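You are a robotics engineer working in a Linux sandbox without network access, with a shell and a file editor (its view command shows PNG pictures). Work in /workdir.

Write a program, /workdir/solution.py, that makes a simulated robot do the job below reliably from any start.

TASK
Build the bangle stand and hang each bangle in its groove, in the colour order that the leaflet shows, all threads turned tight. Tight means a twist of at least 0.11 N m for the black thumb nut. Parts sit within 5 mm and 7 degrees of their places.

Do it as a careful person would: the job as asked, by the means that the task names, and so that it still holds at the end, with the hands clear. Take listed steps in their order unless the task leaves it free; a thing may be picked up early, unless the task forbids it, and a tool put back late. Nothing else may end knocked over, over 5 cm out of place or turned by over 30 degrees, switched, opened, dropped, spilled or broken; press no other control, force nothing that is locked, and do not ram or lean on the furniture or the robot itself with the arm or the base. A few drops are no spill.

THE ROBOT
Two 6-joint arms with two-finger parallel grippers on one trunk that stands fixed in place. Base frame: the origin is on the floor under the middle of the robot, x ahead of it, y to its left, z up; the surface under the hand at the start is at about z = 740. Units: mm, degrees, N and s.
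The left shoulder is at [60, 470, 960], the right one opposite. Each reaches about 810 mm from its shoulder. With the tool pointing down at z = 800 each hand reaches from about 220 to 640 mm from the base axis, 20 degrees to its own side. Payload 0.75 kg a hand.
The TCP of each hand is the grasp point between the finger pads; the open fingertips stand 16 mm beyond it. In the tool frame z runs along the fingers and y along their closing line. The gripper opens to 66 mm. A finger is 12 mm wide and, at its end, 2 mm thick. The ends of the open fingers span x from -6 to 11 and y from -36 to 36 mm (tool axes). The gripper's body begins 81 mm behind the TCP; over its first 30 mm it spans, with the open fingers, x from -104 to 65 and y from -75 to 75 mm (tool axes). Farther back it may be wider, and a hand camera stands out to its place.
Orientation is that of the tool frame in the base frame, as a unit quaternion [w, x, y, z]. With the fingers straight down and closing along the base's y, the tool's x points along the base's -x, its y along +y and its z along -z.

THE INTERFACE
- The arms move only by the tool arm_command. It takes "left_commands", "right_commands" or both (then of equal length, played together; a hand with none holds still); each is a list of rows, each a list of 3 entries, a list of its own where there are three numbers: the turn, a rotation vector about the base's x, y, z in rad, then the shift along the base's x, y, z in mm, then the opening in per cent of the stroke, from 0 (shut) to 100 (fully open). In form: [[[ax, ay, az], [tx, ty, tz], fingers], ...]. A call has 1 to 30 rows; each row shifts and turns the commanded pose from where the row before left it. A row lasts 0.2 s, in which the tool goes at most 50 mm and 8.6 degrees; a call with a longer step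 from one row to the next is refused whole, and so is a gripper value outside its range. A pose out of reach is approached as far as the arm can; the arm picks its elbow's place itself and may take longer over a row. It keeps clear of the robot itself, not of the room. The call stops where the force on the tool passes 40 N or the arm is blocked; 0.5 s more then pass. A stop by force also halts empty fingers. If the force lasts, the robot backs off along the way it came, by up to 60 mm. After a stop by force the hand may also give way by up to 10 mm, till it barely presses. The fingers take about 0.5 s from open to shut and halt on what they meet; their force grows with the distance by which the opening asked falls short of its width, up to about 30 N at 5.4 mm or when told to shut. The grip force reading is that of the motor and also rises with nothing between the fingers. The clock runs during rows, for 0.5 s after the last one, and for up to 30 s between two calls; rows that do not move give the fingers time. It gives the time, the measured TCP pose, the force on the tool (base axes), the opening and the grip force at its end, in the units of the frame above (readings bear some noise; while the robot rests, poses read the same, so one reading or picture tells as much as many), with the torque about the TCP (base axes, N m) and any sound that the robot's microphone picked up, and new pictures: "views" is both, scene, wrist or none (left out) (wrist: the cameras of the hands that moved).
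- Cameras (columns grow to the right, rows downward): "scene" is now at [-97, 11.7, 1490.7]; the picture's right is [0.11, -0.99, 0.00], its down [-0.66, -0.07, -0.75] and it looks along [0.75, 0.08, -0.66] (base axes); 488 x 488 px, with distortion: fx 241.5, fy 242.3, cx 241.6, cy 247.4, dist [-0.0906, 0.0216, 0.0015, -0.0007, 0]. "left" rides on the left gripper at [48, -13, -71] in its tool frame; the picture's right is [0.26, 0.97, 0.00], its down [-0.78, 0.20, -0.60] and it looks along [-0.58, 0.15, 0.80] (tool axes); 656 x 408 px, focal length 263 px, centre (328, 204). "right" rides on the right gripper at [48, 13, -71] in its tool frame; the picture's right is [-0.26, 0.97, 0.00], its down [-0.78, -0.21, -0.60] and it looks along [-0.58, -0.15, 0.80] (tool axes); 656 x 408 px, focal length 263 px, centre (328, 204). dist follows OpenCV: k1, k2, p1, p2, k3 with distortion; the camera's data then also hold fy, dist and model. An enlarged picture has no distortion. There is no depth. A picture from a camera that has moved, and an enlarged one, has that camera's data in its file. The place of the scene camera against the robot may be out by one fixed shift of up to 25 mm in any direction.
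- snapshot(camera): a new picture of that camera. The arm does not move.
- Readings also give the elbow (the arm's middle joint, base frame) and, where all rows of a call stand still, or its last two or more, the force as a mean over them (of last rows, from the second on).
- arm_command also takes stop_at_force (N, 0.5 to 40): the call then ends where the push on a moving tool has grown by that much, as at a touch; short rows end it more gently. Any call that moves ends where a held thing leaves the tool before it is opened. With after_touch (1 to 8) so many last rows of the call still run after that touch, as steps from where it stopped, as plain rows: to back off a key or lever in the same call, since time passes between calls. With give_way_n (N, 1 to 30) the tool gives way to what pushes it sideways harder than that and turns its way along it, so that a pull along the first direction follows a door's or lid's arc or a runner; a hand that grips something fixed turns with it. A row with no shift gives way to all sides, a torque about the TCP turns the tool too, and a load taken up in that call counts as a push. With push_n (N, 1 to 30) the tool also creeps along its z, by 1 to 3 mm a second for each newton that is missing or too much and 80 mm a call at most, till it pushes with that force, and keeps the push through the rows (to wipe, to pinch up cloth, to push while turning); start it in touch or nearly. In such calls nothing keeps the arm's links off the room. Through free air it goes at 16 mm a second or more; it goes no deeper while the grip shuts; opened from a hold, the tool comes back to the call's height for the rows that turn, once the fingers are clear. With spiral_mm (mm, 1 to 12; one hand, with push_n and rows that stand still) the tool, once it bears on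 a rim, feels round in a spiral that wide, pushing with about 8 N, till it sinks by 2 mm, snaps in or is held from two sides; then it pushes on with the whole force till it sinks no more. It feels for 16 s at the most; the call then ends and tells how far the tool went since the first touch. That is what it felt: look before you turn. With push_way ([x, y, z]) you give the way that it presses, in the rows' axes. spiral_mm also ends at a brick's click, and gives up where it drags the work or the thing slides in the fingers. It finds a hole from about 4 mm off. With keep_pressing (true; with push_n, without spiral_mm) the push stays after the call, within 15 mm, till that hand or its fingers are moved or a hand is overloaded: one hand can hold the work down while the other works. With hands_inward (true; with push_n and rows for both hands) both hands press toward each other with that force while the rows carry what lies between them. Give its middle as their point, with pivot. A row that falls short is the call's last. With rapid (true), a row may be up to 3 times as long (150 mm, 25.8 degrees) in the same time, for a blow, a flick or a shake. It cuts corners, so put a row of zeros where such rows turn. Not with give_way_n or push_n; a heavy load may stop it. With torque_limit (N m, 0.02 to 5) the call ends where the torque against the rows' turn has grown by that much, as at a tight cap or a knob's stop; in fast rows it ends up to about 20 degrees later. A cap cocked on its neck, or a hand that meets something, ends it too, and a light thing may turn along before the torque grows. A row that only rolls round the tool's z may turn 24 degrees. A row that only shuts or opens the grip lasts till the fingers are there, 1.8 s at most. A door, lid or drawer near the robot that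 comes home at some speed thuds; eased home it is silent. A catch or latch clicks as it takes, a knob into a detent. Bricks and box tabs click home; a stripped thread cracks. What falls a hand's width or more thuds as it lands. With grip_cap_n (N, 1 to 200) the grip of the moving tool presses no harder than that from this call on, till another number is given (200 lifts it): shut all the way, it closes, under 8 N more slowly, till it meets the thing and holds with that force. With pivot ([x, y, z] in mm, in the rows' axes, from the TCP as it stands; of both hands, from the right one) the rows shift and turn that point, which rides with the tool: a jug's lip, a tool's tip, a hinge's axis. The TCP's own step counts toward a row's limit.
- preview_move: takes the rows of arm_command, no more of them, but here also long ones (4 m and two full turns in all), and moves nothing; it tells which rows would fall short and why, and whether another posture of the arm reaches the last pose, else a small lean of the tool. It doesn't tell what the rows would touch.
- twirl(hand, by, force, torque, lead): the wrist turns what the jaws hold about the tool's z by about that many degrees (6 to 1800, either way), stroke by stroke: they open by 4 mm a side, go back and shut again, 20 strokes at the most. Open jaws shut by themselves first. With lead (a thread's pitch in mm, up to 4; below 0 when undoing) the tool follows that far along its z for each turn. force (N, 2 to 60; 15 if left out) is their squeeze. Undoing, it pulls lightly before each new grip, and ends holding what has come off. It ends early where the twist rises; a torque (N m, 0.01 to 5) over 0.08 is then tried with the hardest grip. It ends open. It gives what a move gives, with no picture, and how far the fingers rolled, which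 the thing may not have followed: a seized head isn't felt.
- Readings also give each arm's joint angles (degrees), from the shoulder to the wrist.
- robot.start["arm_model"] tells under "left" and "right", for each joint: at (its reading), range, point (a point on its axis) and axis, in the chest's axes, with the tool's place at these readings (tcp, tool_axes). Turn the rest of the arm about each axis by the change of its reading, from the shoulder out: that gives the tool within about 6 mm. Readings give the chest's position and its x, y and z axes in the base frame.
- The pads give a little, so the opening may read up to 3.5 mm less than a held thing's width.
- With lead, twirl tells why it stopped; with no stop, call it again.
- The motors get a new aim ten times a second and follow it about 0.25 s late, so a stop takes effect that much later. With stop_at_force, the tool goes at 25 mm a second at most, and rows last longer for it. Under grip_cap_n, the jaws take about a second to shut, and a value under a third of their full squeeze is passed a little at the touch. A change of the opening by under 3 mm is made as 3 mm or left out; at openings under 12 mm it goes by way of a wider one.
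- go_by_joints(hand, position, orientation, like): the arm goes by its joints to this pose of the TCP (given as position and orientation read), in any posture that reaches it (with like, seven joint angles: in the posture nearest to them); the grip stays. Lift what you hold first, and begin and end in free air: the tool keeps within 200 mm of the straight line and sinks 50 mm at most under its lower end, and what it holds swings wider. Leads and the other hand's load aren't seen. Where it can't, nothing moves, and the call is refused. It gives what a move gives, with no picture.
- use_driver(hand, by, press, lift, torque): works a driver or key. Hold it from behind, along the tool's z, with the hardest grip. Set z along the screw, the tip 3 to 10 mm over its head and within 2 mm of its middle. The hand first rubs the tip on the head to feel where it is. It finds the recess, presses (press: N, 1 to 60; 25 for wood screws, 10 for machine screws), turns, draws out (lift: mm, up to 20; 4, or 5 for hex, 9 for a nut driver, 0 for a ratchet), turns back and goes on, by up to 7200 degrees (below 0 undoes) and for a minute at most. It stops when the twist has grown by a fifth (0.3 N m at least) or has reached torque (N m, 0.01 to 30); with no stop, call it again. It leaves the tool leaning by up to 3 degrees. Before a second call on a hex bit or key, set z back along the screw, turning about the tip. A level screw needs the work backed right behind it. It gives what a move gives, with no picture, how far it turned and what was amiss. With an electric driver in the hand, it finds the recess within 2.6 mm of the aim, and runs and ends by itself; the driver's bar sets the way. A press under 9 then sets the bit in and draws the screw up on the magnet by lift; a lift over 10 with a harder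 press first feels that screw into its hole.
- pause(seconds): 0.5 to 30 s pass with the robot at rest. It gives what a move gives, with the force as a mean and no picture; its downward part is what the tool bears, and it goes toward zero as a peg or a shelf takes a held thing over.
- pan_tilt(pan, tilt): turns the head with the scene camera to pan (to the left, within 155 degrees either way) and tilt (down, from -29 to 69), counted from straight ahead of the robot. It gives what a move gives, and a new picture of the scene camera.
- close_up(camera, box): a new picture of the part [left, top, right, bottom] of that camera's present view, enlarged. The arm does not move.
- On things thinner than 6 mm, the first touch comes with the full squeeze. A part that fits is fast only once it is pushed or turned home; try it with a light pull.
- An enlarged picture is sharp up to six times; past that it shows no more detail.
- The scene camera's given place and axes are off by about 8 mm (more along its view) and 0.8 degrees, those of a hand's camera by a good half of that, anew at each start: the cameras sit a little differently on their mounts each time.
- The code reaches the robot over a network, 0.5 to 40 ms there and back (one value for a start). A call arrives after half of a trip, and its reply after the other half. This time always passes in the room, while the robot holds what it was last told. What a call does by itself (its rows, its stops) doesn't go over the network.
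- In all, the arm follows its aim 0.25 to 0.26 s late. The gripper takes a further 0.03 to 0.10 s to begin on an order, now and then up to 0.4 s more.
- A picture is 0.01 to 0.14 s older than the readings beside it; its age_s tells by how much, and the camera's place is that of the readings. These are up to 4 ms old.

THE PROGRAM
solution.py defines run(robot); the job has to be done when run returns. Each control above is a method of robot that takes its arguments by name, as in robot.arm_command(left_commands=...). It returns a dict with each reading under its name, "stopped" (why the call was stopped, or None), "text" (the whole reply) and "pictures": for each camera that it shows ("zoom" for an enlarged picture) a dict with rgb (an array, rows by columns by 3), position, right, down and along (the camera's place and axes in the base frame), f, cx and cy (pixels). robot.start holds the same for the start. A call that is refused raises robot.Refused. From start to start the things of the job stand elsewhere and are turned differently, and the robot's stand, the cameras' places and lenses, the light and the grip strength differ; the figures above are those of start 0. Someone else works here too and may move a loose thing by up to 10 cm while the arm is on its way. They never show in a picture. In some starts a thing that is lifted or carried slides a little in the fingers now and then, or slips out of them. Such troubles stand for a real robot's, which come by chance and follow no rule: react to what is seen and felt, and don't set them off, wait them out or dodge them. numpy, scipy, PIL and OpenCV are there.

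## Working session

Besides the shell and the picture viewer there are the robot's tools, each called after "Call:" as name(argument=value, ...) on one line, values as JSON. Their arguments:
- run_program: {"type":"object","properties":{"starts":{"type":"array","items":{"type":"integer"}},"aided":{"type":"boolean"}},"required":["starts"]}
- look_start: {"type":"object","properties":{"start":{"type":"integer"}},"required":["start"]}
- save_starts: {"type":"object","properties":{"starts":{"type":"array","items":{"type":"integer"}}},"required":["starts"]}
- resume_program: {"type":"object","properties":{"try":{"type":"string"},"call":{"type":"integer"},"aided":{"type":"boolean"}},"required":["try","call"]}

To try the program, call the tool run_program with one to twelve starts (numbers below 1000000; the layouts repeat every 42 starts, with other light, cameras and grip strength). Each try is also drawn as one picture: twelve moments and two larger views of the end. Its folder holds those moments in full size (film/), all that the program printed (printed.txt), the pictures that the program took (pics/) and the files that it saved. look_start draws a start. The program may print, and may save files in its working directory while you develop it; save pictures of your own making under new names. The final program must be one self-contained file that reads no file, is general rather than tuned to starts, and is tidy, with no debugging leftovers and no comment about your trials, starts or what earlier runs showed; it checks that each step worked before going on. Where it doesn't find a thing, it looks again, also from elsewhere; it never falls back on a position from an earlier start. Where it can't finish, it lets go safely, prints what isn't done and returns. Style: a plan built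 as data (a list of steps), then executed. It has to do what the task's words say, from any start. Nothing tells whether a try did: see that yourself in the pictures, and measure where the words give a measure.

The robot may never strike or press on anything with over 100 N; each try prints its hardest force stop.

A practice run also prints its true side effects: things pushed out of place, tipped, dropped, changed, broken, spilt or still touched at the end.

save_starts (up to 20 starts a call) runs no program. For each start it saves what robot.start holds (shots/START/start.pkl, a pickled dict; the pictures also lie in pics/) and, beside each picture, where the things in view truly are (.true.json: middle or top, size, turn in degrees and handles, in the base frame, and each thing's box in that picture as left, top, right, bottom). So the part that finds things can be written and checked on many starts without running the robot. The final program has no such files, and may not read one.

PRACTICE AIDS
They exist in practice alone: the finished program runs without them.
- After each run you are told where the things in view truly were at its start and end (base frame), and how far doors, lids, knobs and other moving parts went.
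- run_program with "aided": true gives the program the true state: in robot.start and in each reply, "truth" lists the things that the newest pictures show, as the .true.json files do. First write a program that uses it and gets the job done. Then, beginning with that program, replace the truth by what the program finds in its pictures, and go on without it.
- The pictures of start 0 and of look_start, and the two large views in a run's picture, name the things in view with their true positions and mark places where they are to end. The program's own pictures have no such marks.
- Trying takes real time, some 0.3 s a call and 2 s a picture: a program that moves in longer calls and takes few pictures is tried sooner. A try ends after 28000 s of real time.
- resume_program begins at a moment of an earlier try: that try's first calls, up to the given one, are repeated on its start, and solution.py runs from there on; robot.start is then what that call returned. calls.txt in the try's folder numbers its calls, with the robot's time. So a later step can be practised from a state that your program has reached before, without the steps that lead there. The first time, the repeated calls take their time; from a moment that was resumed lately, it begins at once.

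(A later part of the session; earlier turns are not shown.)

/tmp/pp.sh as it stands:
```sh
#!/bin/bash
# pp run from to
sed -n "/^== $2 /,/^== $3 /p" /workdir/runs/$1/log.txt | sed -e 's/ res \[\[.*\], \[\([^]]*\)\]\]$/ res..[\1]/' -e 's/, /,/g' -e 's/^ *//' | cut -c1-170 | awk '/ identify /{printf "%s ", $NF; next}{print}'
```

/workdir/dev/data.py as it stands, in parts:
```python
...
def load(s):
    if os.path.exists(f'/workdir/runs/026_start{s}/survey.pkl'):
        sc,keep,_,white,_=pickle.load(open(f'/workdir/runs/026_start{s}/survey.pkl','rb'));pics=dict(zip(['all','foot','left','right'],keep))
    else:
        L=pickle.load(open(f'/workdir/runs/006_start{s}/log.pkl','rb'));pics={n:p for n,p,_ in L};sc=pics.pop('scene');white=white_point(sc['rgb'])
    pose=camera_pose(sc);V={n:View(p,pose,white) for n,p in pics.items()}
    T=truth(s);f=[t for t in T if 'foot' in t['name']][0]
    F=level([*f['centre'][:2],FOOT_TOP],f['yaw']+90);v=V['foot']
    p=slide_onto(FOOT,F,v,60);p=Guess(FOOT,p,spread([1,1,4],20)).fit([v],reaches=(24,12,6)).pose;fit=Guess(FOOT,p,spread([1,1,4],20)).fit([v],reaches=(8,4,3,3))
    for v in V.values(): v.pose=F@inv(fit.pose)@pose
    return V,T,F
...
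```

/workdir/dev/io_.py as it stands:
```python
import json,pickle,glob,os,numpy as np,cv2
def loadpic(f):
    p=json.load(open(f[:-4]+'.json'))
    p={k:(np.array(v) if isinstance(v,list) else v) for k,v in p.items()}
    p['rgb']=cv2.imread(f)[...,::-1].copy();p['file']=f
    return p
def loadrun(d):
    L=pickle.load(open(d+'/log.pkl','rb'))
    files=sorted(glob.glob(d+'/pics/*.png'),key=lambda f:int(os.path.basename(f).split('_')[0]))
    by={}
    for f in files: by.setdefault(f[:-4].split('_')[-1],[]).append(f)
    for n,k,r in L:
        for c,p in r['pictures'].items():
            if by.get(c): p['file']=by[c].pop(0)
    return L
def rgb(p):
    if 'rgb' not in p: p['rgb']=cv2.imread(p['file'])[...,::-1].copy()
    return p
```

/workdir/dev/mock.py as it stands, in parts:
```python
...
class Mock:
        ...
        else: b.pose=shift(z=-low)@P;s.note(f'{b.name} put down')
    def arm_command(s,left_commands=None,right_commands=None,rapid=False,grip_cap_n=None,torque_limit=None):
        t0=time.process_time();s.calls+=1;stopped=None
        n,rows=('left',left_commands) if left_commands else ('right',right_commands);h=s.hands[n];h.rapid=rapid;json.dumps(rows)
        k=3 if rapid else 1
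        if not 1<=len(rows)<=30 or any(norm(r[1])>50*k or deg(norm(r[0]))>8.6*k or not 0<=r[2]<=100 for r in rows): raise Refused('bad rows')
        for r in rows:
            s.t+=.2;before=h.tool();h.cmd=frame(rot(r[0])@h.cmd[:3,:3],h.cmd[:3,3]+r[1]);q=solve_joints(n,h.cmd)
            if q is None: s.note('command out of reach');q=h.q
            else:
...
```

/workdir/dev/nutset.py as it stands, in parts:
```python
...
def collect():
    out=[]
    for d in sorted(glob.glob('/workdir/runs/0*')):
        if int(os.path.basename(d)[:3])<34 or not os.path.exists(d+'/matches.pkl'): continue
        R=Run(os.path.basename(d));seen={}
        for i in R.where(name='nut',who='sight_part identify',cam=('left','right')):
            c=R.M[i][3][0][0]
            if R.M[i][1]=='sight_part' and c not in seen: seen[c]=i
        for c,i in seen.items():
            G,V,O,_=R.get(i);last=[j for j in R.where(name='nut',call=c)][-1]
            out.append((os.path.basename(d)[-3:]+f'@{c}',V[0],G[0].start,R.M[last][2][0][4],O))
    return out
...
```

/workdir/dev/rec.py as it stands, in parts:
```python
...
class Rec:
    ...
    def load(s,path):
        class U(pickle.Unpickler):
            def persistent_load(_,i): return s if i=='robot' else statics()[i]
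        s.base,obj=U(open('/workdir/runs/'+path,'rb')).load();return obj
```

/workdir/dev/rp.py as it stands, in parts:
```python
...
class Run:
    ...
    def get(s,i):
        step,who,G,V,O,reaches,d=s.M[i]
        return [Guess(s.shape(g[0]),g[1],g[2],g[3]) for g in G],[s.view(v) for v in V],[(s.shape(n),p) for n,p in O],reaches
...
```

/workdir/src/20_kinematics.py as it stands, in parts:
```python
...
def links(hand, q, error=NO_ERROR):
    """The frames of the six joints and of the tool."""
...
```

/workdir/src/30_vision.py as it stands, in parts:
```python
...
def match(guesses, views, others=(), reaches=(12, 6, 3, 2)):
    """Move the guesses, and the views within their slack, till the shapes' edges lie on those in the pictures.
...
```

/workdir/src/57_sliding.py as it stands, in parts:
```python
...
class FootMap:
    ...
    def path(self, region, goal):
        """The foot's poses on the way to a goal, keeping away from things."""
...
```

```bash
cd /workdir/runs; f(){ /tmp/pp.sh $1 $2 $3 | grep -v "sight [lr]\|settle\|stroke w" | sed -e 's/np.float64//g' -e 's/ drift.*//' -e 's/ q \[[^]]*\]//' -e 's/; the commanded.*//' | cut -c1-120; }; f 037_start207 17 19 | awk '/measure/{n++; if(n>3 && n<9) next} {print}' | head -70; /tmp/pp.sh 037_start206 5 6 | head -8 | cut -c1-250
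```

```text
== 17 put the low nut in its place (call 1127,sim 970,real 1956,cpu 79)
1128 travel left [310.6,303.8,1036.3] tilt 44 off [-2.4,-2.8,0.8]
1131 travel right [450.5,-111.2,805.9] tilt 9 off [-0.8,2.3,4.5]
1.51 1132 sight_part [-0.0,-0.0,-1.3] 0.2 0.81 103
1141 grip 20.2
1144 travel right [485.4,-149.9,801.1] tilt 10 off [0.4,-1.9,1.4]
1150 travel right [487.6,-175.4,809.5] tilt 30 off [-0.8,1.6,3.3]
1.58 1151 sight_part [-0.2,3.6,-0.6] 2.7 0.92 77
1158 grip 20.2
1161 travel right [327.8,-46.7,882.8] tilt 60 off [0.5,1.0,1.7]
1162 foot [365.1,15.9] 67.6 1.0 vs expected [1.0,0.1]
1165 measure [(0.85,106),(0.9,36),(0.88,125)] chg [1.6,1.3] at [-0.5,-1.4,34.2] [1.0,0.7,0.0]
1172 measure [(0.78,102),(0.9,37),(0.85,128)] chg [0.8,1.1] at [0.3,-3.1,26.0] [1.2,1.5,0.0]
1189 measure [(0.82,102),(0.85,24),(0.9,132)] chg [1.2,0.7] at [1.0,0.1,37.7] [-1.7,0.5,0.0]
Trying to put the low nut in its place: the nut does not go in
1269 travel right [330.0,-52.8,880.2] tilt 63 off [2.4,0.7,28.4]
1280 measure [(0.82,86),(0.84,21),(0.92,178)] chg [0.5,0.7] at [0.1,0.6,15.7] [0.8,0.5,0.0]
1291 measure [(0.77,73),(0.92,11),(0.92,168)] chg [0.2,2.0] at [-0.5,-0.5,4.3] [1.4,2.1,-0.0]
1296 measure [(0.68,133),(0.9,18),(0.9,196)] chg [1.8,3.0] at [-0.2,-0.5,4.3] [1.5,2.5,0.0]
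== 18 turn the low nut tight (call 1296,sim 1116,real 2182,cpu 97)
1296 turning right 0 [209.1,-90.9]
1297 travel right [336.9,-46.2,888.9] tilt 0 off [-8.7,-9.7,-32.1]
1301 measure [(0.69,144),(0.8,16),(0.9,204)] chg [0.2,0.4] at [-0.1,-0.7,4.2] [1.9,2.4,0.0]
1307 stroke 17 ((0.4375),None) []
1311 measure [(0.68,92),(0.75,9),(0.91,152)] chg [0.7,1.8] at [-0.8,-0.8,4.6] [0.1,2.2,0.0]
1318 stroke 17 ((0.6875),None) []
1322 measure [(0.62,62),(0.58,7),(0.89,42)] chg [0.4,1.8] at [-0.8,-1.1,4.3] [-1.4,1.6,0.0]
1328 stroke 17 ((0.6875),None) []
1332 measure [(0.58,59),(0.67,8),(0.81,51)] chg [0.6,0.8] at [-0.7,-1.1,4.8] [-1.2,2.5,-0.0]
1339 stroke 17 ((0.6875),None) []
1343 measure [(0.61,62),(0.58,7),(0.8,52)] chg [0.2,0.7] at [-0.6,-1.0,4.9] [-1.0,3.2,-0.0]
1350 stroke 17 ((0.6875),None) []
1354 measure [(0.57,59),(0.67,8),(0.8,51)] chg [0.3,0.2] at [-0.3,-0.8,5.1] [-0.9,3.3,0.0]
1361 stroke 17 ((0.6875),None) []
1365 measure [(0.66,67),(0.58,7),(0.8,51)] chg [0.5,1.4] at [-0.5,-1.2,4.7] [-0.7,1.8,-0.0]
1372 stroke 17 ((0.6875),None) []
1376 measure [(0.62,63),(0.58,7),(0.8,51)] chg [0.3,0.9] at [-0.5,-0.9,5.0] [-1.1,2.7,-0.0]
1383 stroke 17 ((0.6875),None) []
1387 measure [(0.63,64),(0.58,7),(0.8,51)] chg [0.2,0.4] at [-0.3,-0.8,5.0] [-1.2,3.1,0.0]
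1394 stroke 17 ((0.6875),None) []
1398 measure [(0.58,60),(0.67,8),(0.8,49)] chg [0.3,0.4] at [-0.2,-0.6,5.2] [-1.0,3.4,0.0]
1405 stroke 17 ((0.6875),None) []
1409 measure [(0.66,67),(0.58,7),(0.77,44)] chg [0.8,2.4] at [-0.5,-1.0,4.6] [-0.7,1.0,0.0]
1416 stroke 17 ((0.6875),None) []
1420 measure [(0.61,62),(0.58,7),(0.77,44)] chg [0.3,1.1] at [-0.5,-0.9,4.9] [-1.2,2.0,-0.0]
1427 stroke 17 ((0.6875),None) []
1431 measure [(0.65,66),(0.58,7),(0.79,45)] chg [0.1,0.5] at [-0.5,-0.8,5.0] [-1.7,2.1,-0.0]
1438 stroke 17 ((0.6875),None) []
1442 measure [(0.6,61),(0.58,7),(0.75,43)] chg [0.2,0.8] at [-0.4,-0.6,5.0] [-1.5,2.7,-0.0]
1449 stroke 17 ((0.6875),None) []
1453 measure [(0.56,57),(0.58,7),(0.79,45)] chg [0.1,0.8] at [-0.4,-0.4,5.0] [-1.1,3.3,-0.0]
1460 stroke 17 ((0.6875),None) []
1464 measure [(0.56,57),(0.58,7),(0.79,45)] chg [0.1,0.4] at [-0.3,-0.4,5.1] [-0.9,3.7,-0.0]
1471 stroke 17 ((0.6875),None) []
1475 measure [(0.57,58),(0.58,7),(0.81,47)] chg [0.2,0.1] at [-0.2,-0.2,5.1] [-1.0,3.6,-0.0]
1482 stroke 17 ((0.6875),None) []
Trying to turn the low nut tight: the low nut does not run down
1487 turning right 0 [209.1,-90.9]
1489 travel right [336.4,-45.8,889.7] tilt 0 off [-88.8,140.0,52.8]
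1490 foot [365.1,15.9] 67.6 0.57 vs expected [0.0,0.0]
1493 measure [(0.58,59),(0.67,8),(0.93,99)] chg [0.4,0.3] at [-0.4,-0.0,5.1] [-1.4,3.2,-0.0]
1500 stroke 17 ((0.0),inf) ['stopped in row 3 (right hand): the torque grew by the amount asked
1506 stroke 3 ((0.0),None) []
1510 measure [(0.7,137),(0.75,9),(0.87,226)] chg [0.7,2.0] at [-0.9,-0.2,4.8] [0.4,2.5,-0.0]
1517 stroke 17 ((0.0),None) []
1521 measure [(0.73,141),(0.58,7),(0.88,228)] chg [0.7,1.3] at [-1.1,-0.8,4.2] [0.8,1.2,-0.0]
1528 stroke 17 ((0.0),None) []
1532 measure [(0.67,131),(0.83,10),(0.88,226)] chg [0.6,0.7] at [-0.8,-0.2,4.7] [1.0,2.0,-0.0]
1539 stroke 17 ((0.0),None) []
1543 measure [(0.7,137),(0.67,8),(0.88,231)] chg [0.1,0.5] at [-0.8,-0.2,4.7] [0.6,2.4,-0.0]
== 5 set the foot where both arms reach it (call 80,sim 62,real 124,cpu 9)
1.34 83 find nut [474.0,-306.0,748.0] ([617.0,-412.8,747.5],[0.0,-0.0,1.0])
84 slide right [-96.1,-2.7,9.0] to [380.5,-40.5] 82.6 20
85 travel right [444.5,-33.3,818.0] tilt 0 q [50,54,51,-3,73,134] off [-0.9,1.3,2.3]
91 settle [2.5,-0.0,3.5] -> [-0.4,0.7,0.1] 0.7 n 3 
95 settle [0.8,1.1,8.2] -> [1.2,2.1,8.4] 1.3 n 3 NO
Trying to set the foot where both arms reach it: the right arm was stopped: stopped in row 1 (right hand): the force on the tool passed its limit at 40 N (the readings ar
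101 foot [494.8,11.5] -0.2 0.97 vs expected [62.0,0.2]
```

```bash
cd /workdir/dev; cat > /tmp/t.py <<'EOF'
from rp import *
R=Run('037_start207')
for c in [1159,1160,1161,1169,1186,1268,1269,1276,1287,1292,1293,1297,1302,1305,1306,1307,1317,1318]:
    n,k,r=R.L[c]
    if n=='arm_command' and 'right_commands' in k: print(c,len(k['right_commands']),r['right_joint angles'],r['right_position'],r['right_contact_force'],r['text'][:0],r['stopped'])
import re
print(R.L[1297][2]['text'][:900])
print(set(re.sub(r'[-\d.]+','#',l)[:150] for n,k,r in R.L for l in r.get('text','').split('\n') if not re.match(r'(left|right|t:|chest|head|truth)',l)))
EOF
PYTHONPATH=. python /tmp/t.py; cat ../src/20_kinematics.py; /tmp/pp.sh 037_start207 17 18 | grep -A12 "^1161" | cut -c1-140
```

```text
# -------------------------------------------------------------- kinematics

SIDE = {"left": -1.0, "right": 1.0}
SHOULDER = {"left": np.array([60.0, 470.0, 960.0]), "right": np.array([60.0, -470.0, 960.0])}
ELBOW, FOREARM, HAND = np.array([59.6, 0.0, 300.0]), 300.0, 199.7
JOINT_RANGE = rad([[-173, 173], [-100, 68], [19, 165], [-173, 173], [8, 122], [-173, 173]])
LINK_MASSES = [(1, 0.8, [20, 0, 210]), (2, 0.32, [0, 0, 105]), (3, 0.41, [0, 0, 50]),
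               (4, 0.12, [0, 0, 45]), (5, 0.75, [-8, 0, 0])]

# Errors of an arm: joint zeros, base shift, base tilt, link lengths, sag per N m, camera mount.
ERROR_SD = np.r_[rad([1.5, 1.5, 2, 3, 2, 3]), [15, 15, 8], rad([0.8, 0.8]), [4, 4, 2],
                 rad([0.05, 0.15, 0.3, 0.4, 0.2]), rad([0.4, 0.4, 0.4]), [3, 3, 5]]
NO_ERROR = np.zeros(len(ERROR_SD))


def links(hand, q, error=NO_ERROR):
    """The frames of the six joints and of the tool."""
    side = SIDE[hand]
    steps = [(2, side, [0, 0, 0]), (1, 1, [0, 0, 0]), (1, 1, ELBOW + error[11] * EZ),
             (2, side, [0, 0, 200 + error[12]]), (1, 1, [0, 0, 100]), (2, side, [0, 0, 104.7 + error[13]])]
    pose = frame(spin(0, error[9]) @ spin(1, error[10]), SHOULDER[hand] + error[6:9])
    out = []
    for angle, (axis, sign, offset) in zip(q, steps):
        pose = pose @ frame(spin(axis, sign * angle), offset)
        out.append(pose)
    return out + [pose @ shift(z=95)]


def joint_axes(hand, frames):
    side = SIDE[hand]
    axes = [f[:3, i] * s for f, i, s in zip(frames, [2, 1, 1, 2, 1, 2], [side, 1, 1, side, 1, side])]
    return np.array(axes), np.array([f[:3, 3] for f in frames[:6]])


def gravity_torque(hand, q):
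    frames = links(hand, q)
    axes, points = joint_axes(hand, frames)
    torque = np.zeros(6)
    for link, mass, centre in LINK_MASSES:
        arms = put(frames[link], centre) - points[:link + 1]
        torque[:link + 1] += (axes[:link + 1] * np.cross(arms, -9.81e-3 * mass * EZ)).sum(1)
    return torque


def true_links(hand, q, error):
    return links(hand, q + error[:6] + np.r_[0, error[14:19]] * gravity_torque(hand, q), error)


def within_range(q, spare=0.0):
    return q is not None and (q > JOINT_RANGE[:, 0] + rad(spare)).all() and (q < JOINT_RANGE[:, 1] - rad(spare)).all()


def solve_joints(hand, pose):
    """Joint angles, elbow up, for a tool pose as the motors read it; None if it is too far."""
    side, upper = SIDE[hand], norm(ELBOW)
    wrist = pose[:3, 3] - HAND * pose[:3, 2] - SHOULDER[hand]
    cosine = (wrist @ wrist - upper ** 2 - FOREARM ** 2) / (2 * upper * FOREARM)
    if abs(cosine) >= 1:
        return None
    bend, kink = np.arccos(cosine), np.arctan2(ELBOW[0], ELBOW[2])
    waist = np.arctan2(wrist[1], wrist[0])
    shoulder = (np.arctan2(norm(wrist[:2]), wrist[2]) - kink
                - np.arctan2(FOREARM * np.sin(bend), upper + FOREARM * cosine))
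    rest = (spin(2, waist) @ spin(1, shoulder + bend + kink)).T @ pose[:3, :3]
    return np.array([side * waist, shoulder, bend + kink, side * np.arctan2(rest[1, 2], rest[0, 2]),
                     np.arccos(np.clip(rest[2, 2], -1, 1)), side * np.arctan2(rest[2, 1], -rest[2, 0])])


1161 travel right [327.8,-46.7,882.8] tilt 60 q [79,34,95,-69,61,-63] off [0.5,1.0,1.7]
1162 foot [365.1,15.9] 67.6 1.0 vs expected [1.0,0.1]
1165 measure [(0.85,106),(0.9,36),(0.88,125)] chg [1.6,1.3] at [-0.5,-1.4,34.2] [1.0,0.7,0.0] drift [1.5,0.4,0.6] par [0.1,0.4]
1169 settle [2.0,-1.4,12.4] -> [1.9,-1.3,12.4] 0.8 n 3 NO
1172 measure [(0.78,102),(0.9,37),(0.85,128)] chg [0.8,1.1] at [0.3,-3.1,26.0] [1.2,1.5,0.0] drift [1.5,0.4,0.2] par [0.1,0.1]
1178 settle [2.6,-1.1,13.5] -> [2.5,-0.5,13.4] 1.9 n 6 NO
1182 settle [2.5,-0.5,19.9] -> [2.2,-0.7,19.5] 1.9 n 4 NO
1186 settle [1.4,0.5,22.8] -> [1.5,1.0,22.8] 1.8 n 3 NO
1189 measure [(0.82,102),(0.85,24),(0.9,132)] chg [1.2,0.7] at [1.0,0.1,37.7] [-1.7,0.5,0.0] drift [1.9,0.4,0.7] par [0.0,0.2]
1195 settle [0.5,0.8,25.2] -> [0.5,1.4,24.8] 1.8 n 6 NO
1199 settle [0.5,1.4,31.3] -> [0.5,1.7,31.3] 1.8 n 4 NO
1203 settle [-1.1,1.8,31.0] -> [-2.2,1.6,19.4] 0.3 n 3 NO
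1206 measure [(0.82,103),(0.84,27),(0.87,129)] chg [0.2,0.1] at [0.5,2.6,33.4] [-0.2,-0.2,0.0] drift [1.9,0.3,0.6] par [0.0,0.0]Traceback (most recent call last):
  File "/tmp/t.py", line 1, in <module>
    from rp import *
  File "/workdir/dev/rp.py", line 3, in <module>
    import lib
  File "/workdir/dev/lib.py", line 5, in <module>
    if os.path.basename(_f)<os.environ.get('UPTO','99'): exec(compile(open(_f).read(),_f,'exec'))
                                                         ~~~~^^^^^^^^^^^^^^^^^^^^^^^^^^^^^^^^^^^^
  File "/workdir/src/10_geometry.py", line 8, in <module>
    import cv2
ModuleNotFoundError: No module named 'cv2'
```

```bash
cd /workdir/dev; cat > /tmp/py <<'EOF'
#!/bin/bash
cd /workdir/dev; OMP_NUM_THREADS=1 OPENBLAS_NUM_THREADS=1 PYTHONPATH=/workdir/dev:$PYTHONPATH exec python "$@"
EOF
chmod +x /tmp/py; /tmp/py /tmp/t.py | cut -c1-700
```

```text
1159 5 [29.6, 38.2, 0.0, 86.5, 40.7, 43.3, -86.6] [485.0, -125.6, 820.4] [3.1, 2.2, -2.1]  None
1161 22 [79.3, 34.4, 0.0, 94.9, -69.1, 61.4, -62.7] [310.7, -23.7, 874.6] [-0.1, 0.3, 1.3]  None
1169 1 [79.3, 35.7, 0.0, 94.9, -70.0, 61.5, -61.2] [311.7, -24.2, 866.5] [-0.9, -2.7, 1.2]  None
1186 1 [80.3, 35.8, 0.0, 94.6, -72.5, 64.1, -59.5] [310.4, -22.6, 875.9] [0.5, -1.6, 0.3]  None
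1269 8 [69.2, 18.0, 0.0, 120.9, -118.5, 28.7, -42.0] [315.1, -35.8, 899.3] [1.4, 3.7, -1.5]  None
1276 1 [69.3, 24.6, 0.0, 121.7, -127.8, 32.4, -32.5] [313.6, -38.3, 854.8] [-1.0, -1.2, 1.7]  None
1287 1 [69.5, 26.8, 0.0, 121.7, -129.9, 35.4, -30.1] [315.9, -38.7, 845.2] [0.6, -0.8, 1.4]  None
1292 2 [69.5, 26.8, 0.0, 121.7, -130.0, 35.2, -29.8] [314.9, -38.6, 844.3] [-0.4, -1.2, 0.8]  None
1293 5 [69.8, 26.1, 0.0, 122.7, -130.0, 35.8, -29.8] [312.4, -41.8, 846.3] [2.0, 1.6, -3.0]  None
1297 19 [69.8, 26.0, 0.0, 122.8, -129.6, 35.7, -29.8] [312.8, -42.5, 847.1] [1.3, 2.4, -3.1]  None
1302 25 [69.8, 26.0, 0.0, 122.8, -129.6, 35.7, -29.8] [312.7, -42.5, 847.2] [0.0, 2.2, -2.4]  None
1305 15 [62.5, 22.3, 0.0, 123.5, -172.7, 27.7, -31.5] [307.8, -20.7, 872.4] [-2.1, 1.7, -2.7]  None
1306 21 [62.5, 22.2, 0.0, 123.2, -172.7, 27.1, -32.1] [307.6, -19.5, 873.6] [-2.1, 1.7, -1.3]  None
1307 21 [67.1, 41.9, 0.0, 124.5, -168.9, 87.0, -30.5] [293.0, -17.2, 887.5] [-0.3, -0.9, 1.2]  None
1317 19 [69.4, 28.2, 0.0, 91.9, -174.8, -27.7, 58.1] [249.4, 57.8, 877.1] [-1.3, -3.3, 0.4]  None
1318 29 [69.6, 28.3, 0.0, 91.8, -175.3, -25.9, 63.8] [250.7, 62.8, 880.1] [0.7, -3.0, 1.6]  None
t: 1118.0
left_position: [295.2, 321.7, 1030.8]
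left_orientation: [0.287, 0.571, 0.738, -0.217]
left_contact_force: [-0.8, -0.4, 0.0]
left_moment: [0.01, 0.02, 0.02]
left_width: 66.1
left_gripper_force: 0.0
left_joint angles: [5.4, -28.3, 0.0, 132.5, 43.5, 65.7, -85.0]
left_elbow: [-29.9, 479.1, 1252.0]
right_position: [312.8, -42.5, 847.1]
right_orientation: [-0.155, 0.812, 0.302, 0.474]
right_contact_force: [1.3, 2.4, -3.1]
right_moment: [0.02, -0.06, -0.01]
right_width: 36.2
right_gripper_force: 0.0
right_joint angles: [69.8, 26.0, 0.0, 122.8, -129.6, 35.7, -29.8]
right_elbow: [123.8, -296.1, 1204.0]
right hand out of reach, approached as far as the arm can: row 2 (row 2: the arm would meet the robot's body; short by 34.0 mm and 0.0 degrees)
right joints allow a turn about the tool's z of: [0.0, -140.0]
chest position: [-0.0, -0.0, 960.1]
chest axes: [[1.0, 0.0, 0.0], [0.0, 1.0, 0.0],
{'stops so far: #, the hardest at # N', 'stopped in row # (right hand): the torque grew by the amount asked; the commanded pose is now the measured one', 'stopped in row # (right hand): the force on the tool passed its limit at # N (the readings are from after the stop); the commanded pose is now the mea', 'stopped in row # (left hand): the torque grew by the amount asked; the commanded pose is now the measured one', '# times; it has an f, cx and cy of its own', 'the right forearm leant on something, up to # N', 'taken'}
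```

```bash
cd /workdir/dev; cat > /tmp/t.py <<'EOF'
from rp import *
import glob,os,re,collections
for d in sorted(glob.glob('/workdir/runs/0*')):
    if not os.path.exists(d+'/log.pkl'): continue
    L=pickle.load(open(d+'/log.pkl','rb'));n=0
    for c,(nm,k,r) in enumerate(L):
        for l in r.get('text','').split('\n'):
            if 'out of reach' in l or 'leant' in l or 'sound' in l or 'heard' in l:
                n+=1
                if n>4 and not(d.endswith('207') and c in(1269,1297)): continue
                h='left' if 'left' in l else 'right';q=rad(np.delete(r[h+'_joint angles'],2));F=links(h,q)
                print(os.path.basename(d),c,re.sub(r'hand out of reach, approached as far as the arm can','',l)[:130],'| q',deg(q).round().astype(int),'wrist',F[4][:3,3].round(),'tcp',F[-1][:3,3].round())
    if n>4: print('   total',n)
EOF
/tmp/py /tmp/t.py | cut -c1-260 | tail -42
```

```text
Traceback (most recent call last):
  File "/tmp/t.py", line 7, in <module>
    for l in r.get('text','').split('\n'):
             ^^^^^
AttributeError: 'list' object has no attribute 'get'
```

```bash
cd /workdir/dev; sed -i "s/for l in r.get('text','')/for l in (r if isinstance(r,dict) else {}).get('text','')/" /tmp/t.py; /tmp/py /tmp/t.py 2>&1 | cut -c1-240 | tail -36
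```

```text
013_start0 53 right : row 17 (row 17: the arm would meet the other arm; short by 18.0 mm and 3.0 degrees) | q [ 52  36  81   7  50 -32] wrist [ 361.  -83. 1033.] tcp [374. -36. 839.]
013_start0 57 left : row 1 (row 1: the arm would meet the other arm; short by 8.0 mm and 2.0 degrees) | q [50 38 81 -7 58 58] wrist [ 381.   93. 1017.] tcp [403.  97. 819.]
013_start0 58 left : row 1 (row 1: the arm would meet the other arm; short by 11.0 mm and 2.0 degrees) | q [50 38 81 -7 58 58] wrist [ 380.   94. 1017.] tcp [403.  97. 819.]
013_start0 60 left : row 1 (row 1: the arm would meet the other arm; short by 10.0 mm and 1.0 degrees) | q [50 38 81 -7 58 58] wrist [ 380.   94. 1016.] tcp [402.  98. 818.]
   total 5
014_start0 7 left : row 1 (row 1: the arm would meet the other arm; short by 9.0 mm and 4.0 degrees) | q [49 35 81 -6 60 57] wrist [ 378.   99. 1042.] tcp [400. 100. 844.]
014_start0 11 left : row 1 (row 1: the arm would meet the other arm; short by 5.0 mm and 2.0 degrees) | q [51 33 83 -7 60 58] wrist [ 362.   94. 1047.] tcp [388.  98. 849.]
014_start0 15 left : row 1 (row 1: the arm would meet the other arm; short by 11.0 mm and 2.0 degrees) | q [50 35 79 -6 62 55] wrist [ 379.   92. 1045.] tcp [401.  93. 847.]
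014_start0 17 left : row 1 (row 1: the arm would meet the other arm; short by 15.0 mm and 4.0 degrees) | q [50 35 79 -6 61 55] wrist [ 379.   92. 1045.] tcp [401.  92. 847.]
   total 5
019_start0 13 heard: thud | q [ 66  58  38 -24  66  47] wrist [ 300.   63. 1029.] tcp [391.  90. 854.]
030_start130 532 heard: thud | q [ 16  23  74  45  84 -97] wrist [ 512. -345. 1179.] tcp [ 479. -208. 1037.]
030_start130 566 heard: thud | q [ 16  23  74  45  84 -97] wrist [ 512. -345. 1178.] tcp [ 478. -208. 1037.]
030_start130 570 heard: thud | q [ 16  23  74  45  84 -97] wrist [ 512. -345. 1178.] tcp [ 478. -208. 1036.]
030_start135 617 heard: thud | q [ 77 -25 130 -34  40  56] wrist [ 110. -258. 1177.] tcp [ 208. -158. 1034.]
031_start135 14 right : row 6 (row 6: the arm would meet the robot's body; short by 15.0 mm and 5.0 degrees) | q [109  -4 110 -43  88 117] wrist [ -47. -161. 1178.] tcp [  93. -149. 1036.]
031_start135 28 right : row 1 (row 1: the arm would meet the robot's body; short by 43.0 mm and 7.0 degrees) | q [109  -4 110 -43  88 117] wrist [ -48. -160. 1180.] tcp [  92. -148. 1037.]
032_start134 14 right : row 4 (row 4: the arm is stretched; short by 24.0 mm and 7.0 degrees) | q [ 18  54  19  43 120 -97] wrist [ 597. -295. 1175.] tcp [ 505. -203. 1025.]
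032_start134 28 right : row 1 (row 1: joint 5 at its end (1 is at the shoulder); short by 11.0 mm and 7.0 degrees) | q [ 18  56  13  44 123 -96] wrist [ 596. -297. 1183.] tcp [ 506. -203. 1031.]
033_start134 14 right : row 4 (row 4: the arm is stretched; short by 24.0 mm and 7.0 degrees) | q [ 18  55  16  44 122 -96] wrist [ 597. -295. 1177.] tcp [ 504. -203. 1027.]
033_start134 28 right : row 1 (row 1: the arm is stretched; short by 13.0 mm and 7.0 degrees) | q [ 18  55  17  43 121 -97] wrist [ 599. -296. 1173.] tcp [ 506. -203. 1023.]
037_start201 814 heard: thud | q [ 65  14 106  23  28 -30] wrist [ 227. -117. 1089.] tcp [242.  -0. 928.]
037_start202 739 heard: thud | q [57 39 61 -2 59  6] wrist [ 345.  -24. 1107.] tcp [391.  35. 921.]
037_start207 1166 right : row 3 (row 3: the arm would meet the robot's body; short by 5.0 mm and 0.0 degrees) | q [ 79  36  95 -70  62 -61] wrist [144. -27. 974.] tcp [312. -24. 867.]
037_start207 1167 right : row 1 (row 1: the arm would meet the robot's body; short by 10.0 mm and 0.0 degrees) | q [ 79  36  95 -70  62 -61] wrist [144. -27. 974.] tcp [312. -24. 867.]
037_start207 1168 right : row 1 (row 1: the arm would meet the robot's body; short by 9.0 mm and 0.0 degrees) | q [ 79  36  95 -70  62 -61] wrist [144. -27. 974.] tcp [312. -25. 866.]
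037_start207 1169 right : row 1 (row 1: the arm would meet the robot's body; short by 7.0 mm and 1.0 degrees) | q [ 79  36  95 -70  62 -61] wrist [144. -27. 974.] tcp [312. -25. 866.]
037_start207 1297 right : row 2 (row 2: the arm would meet the robot's body; short by 34.0 mm and 0.0 degrees) | q [  70   26  123 -130   36  -30] wrist [ 178. -150.  947.] tcp [313. -43. 847.]
   total 327
```

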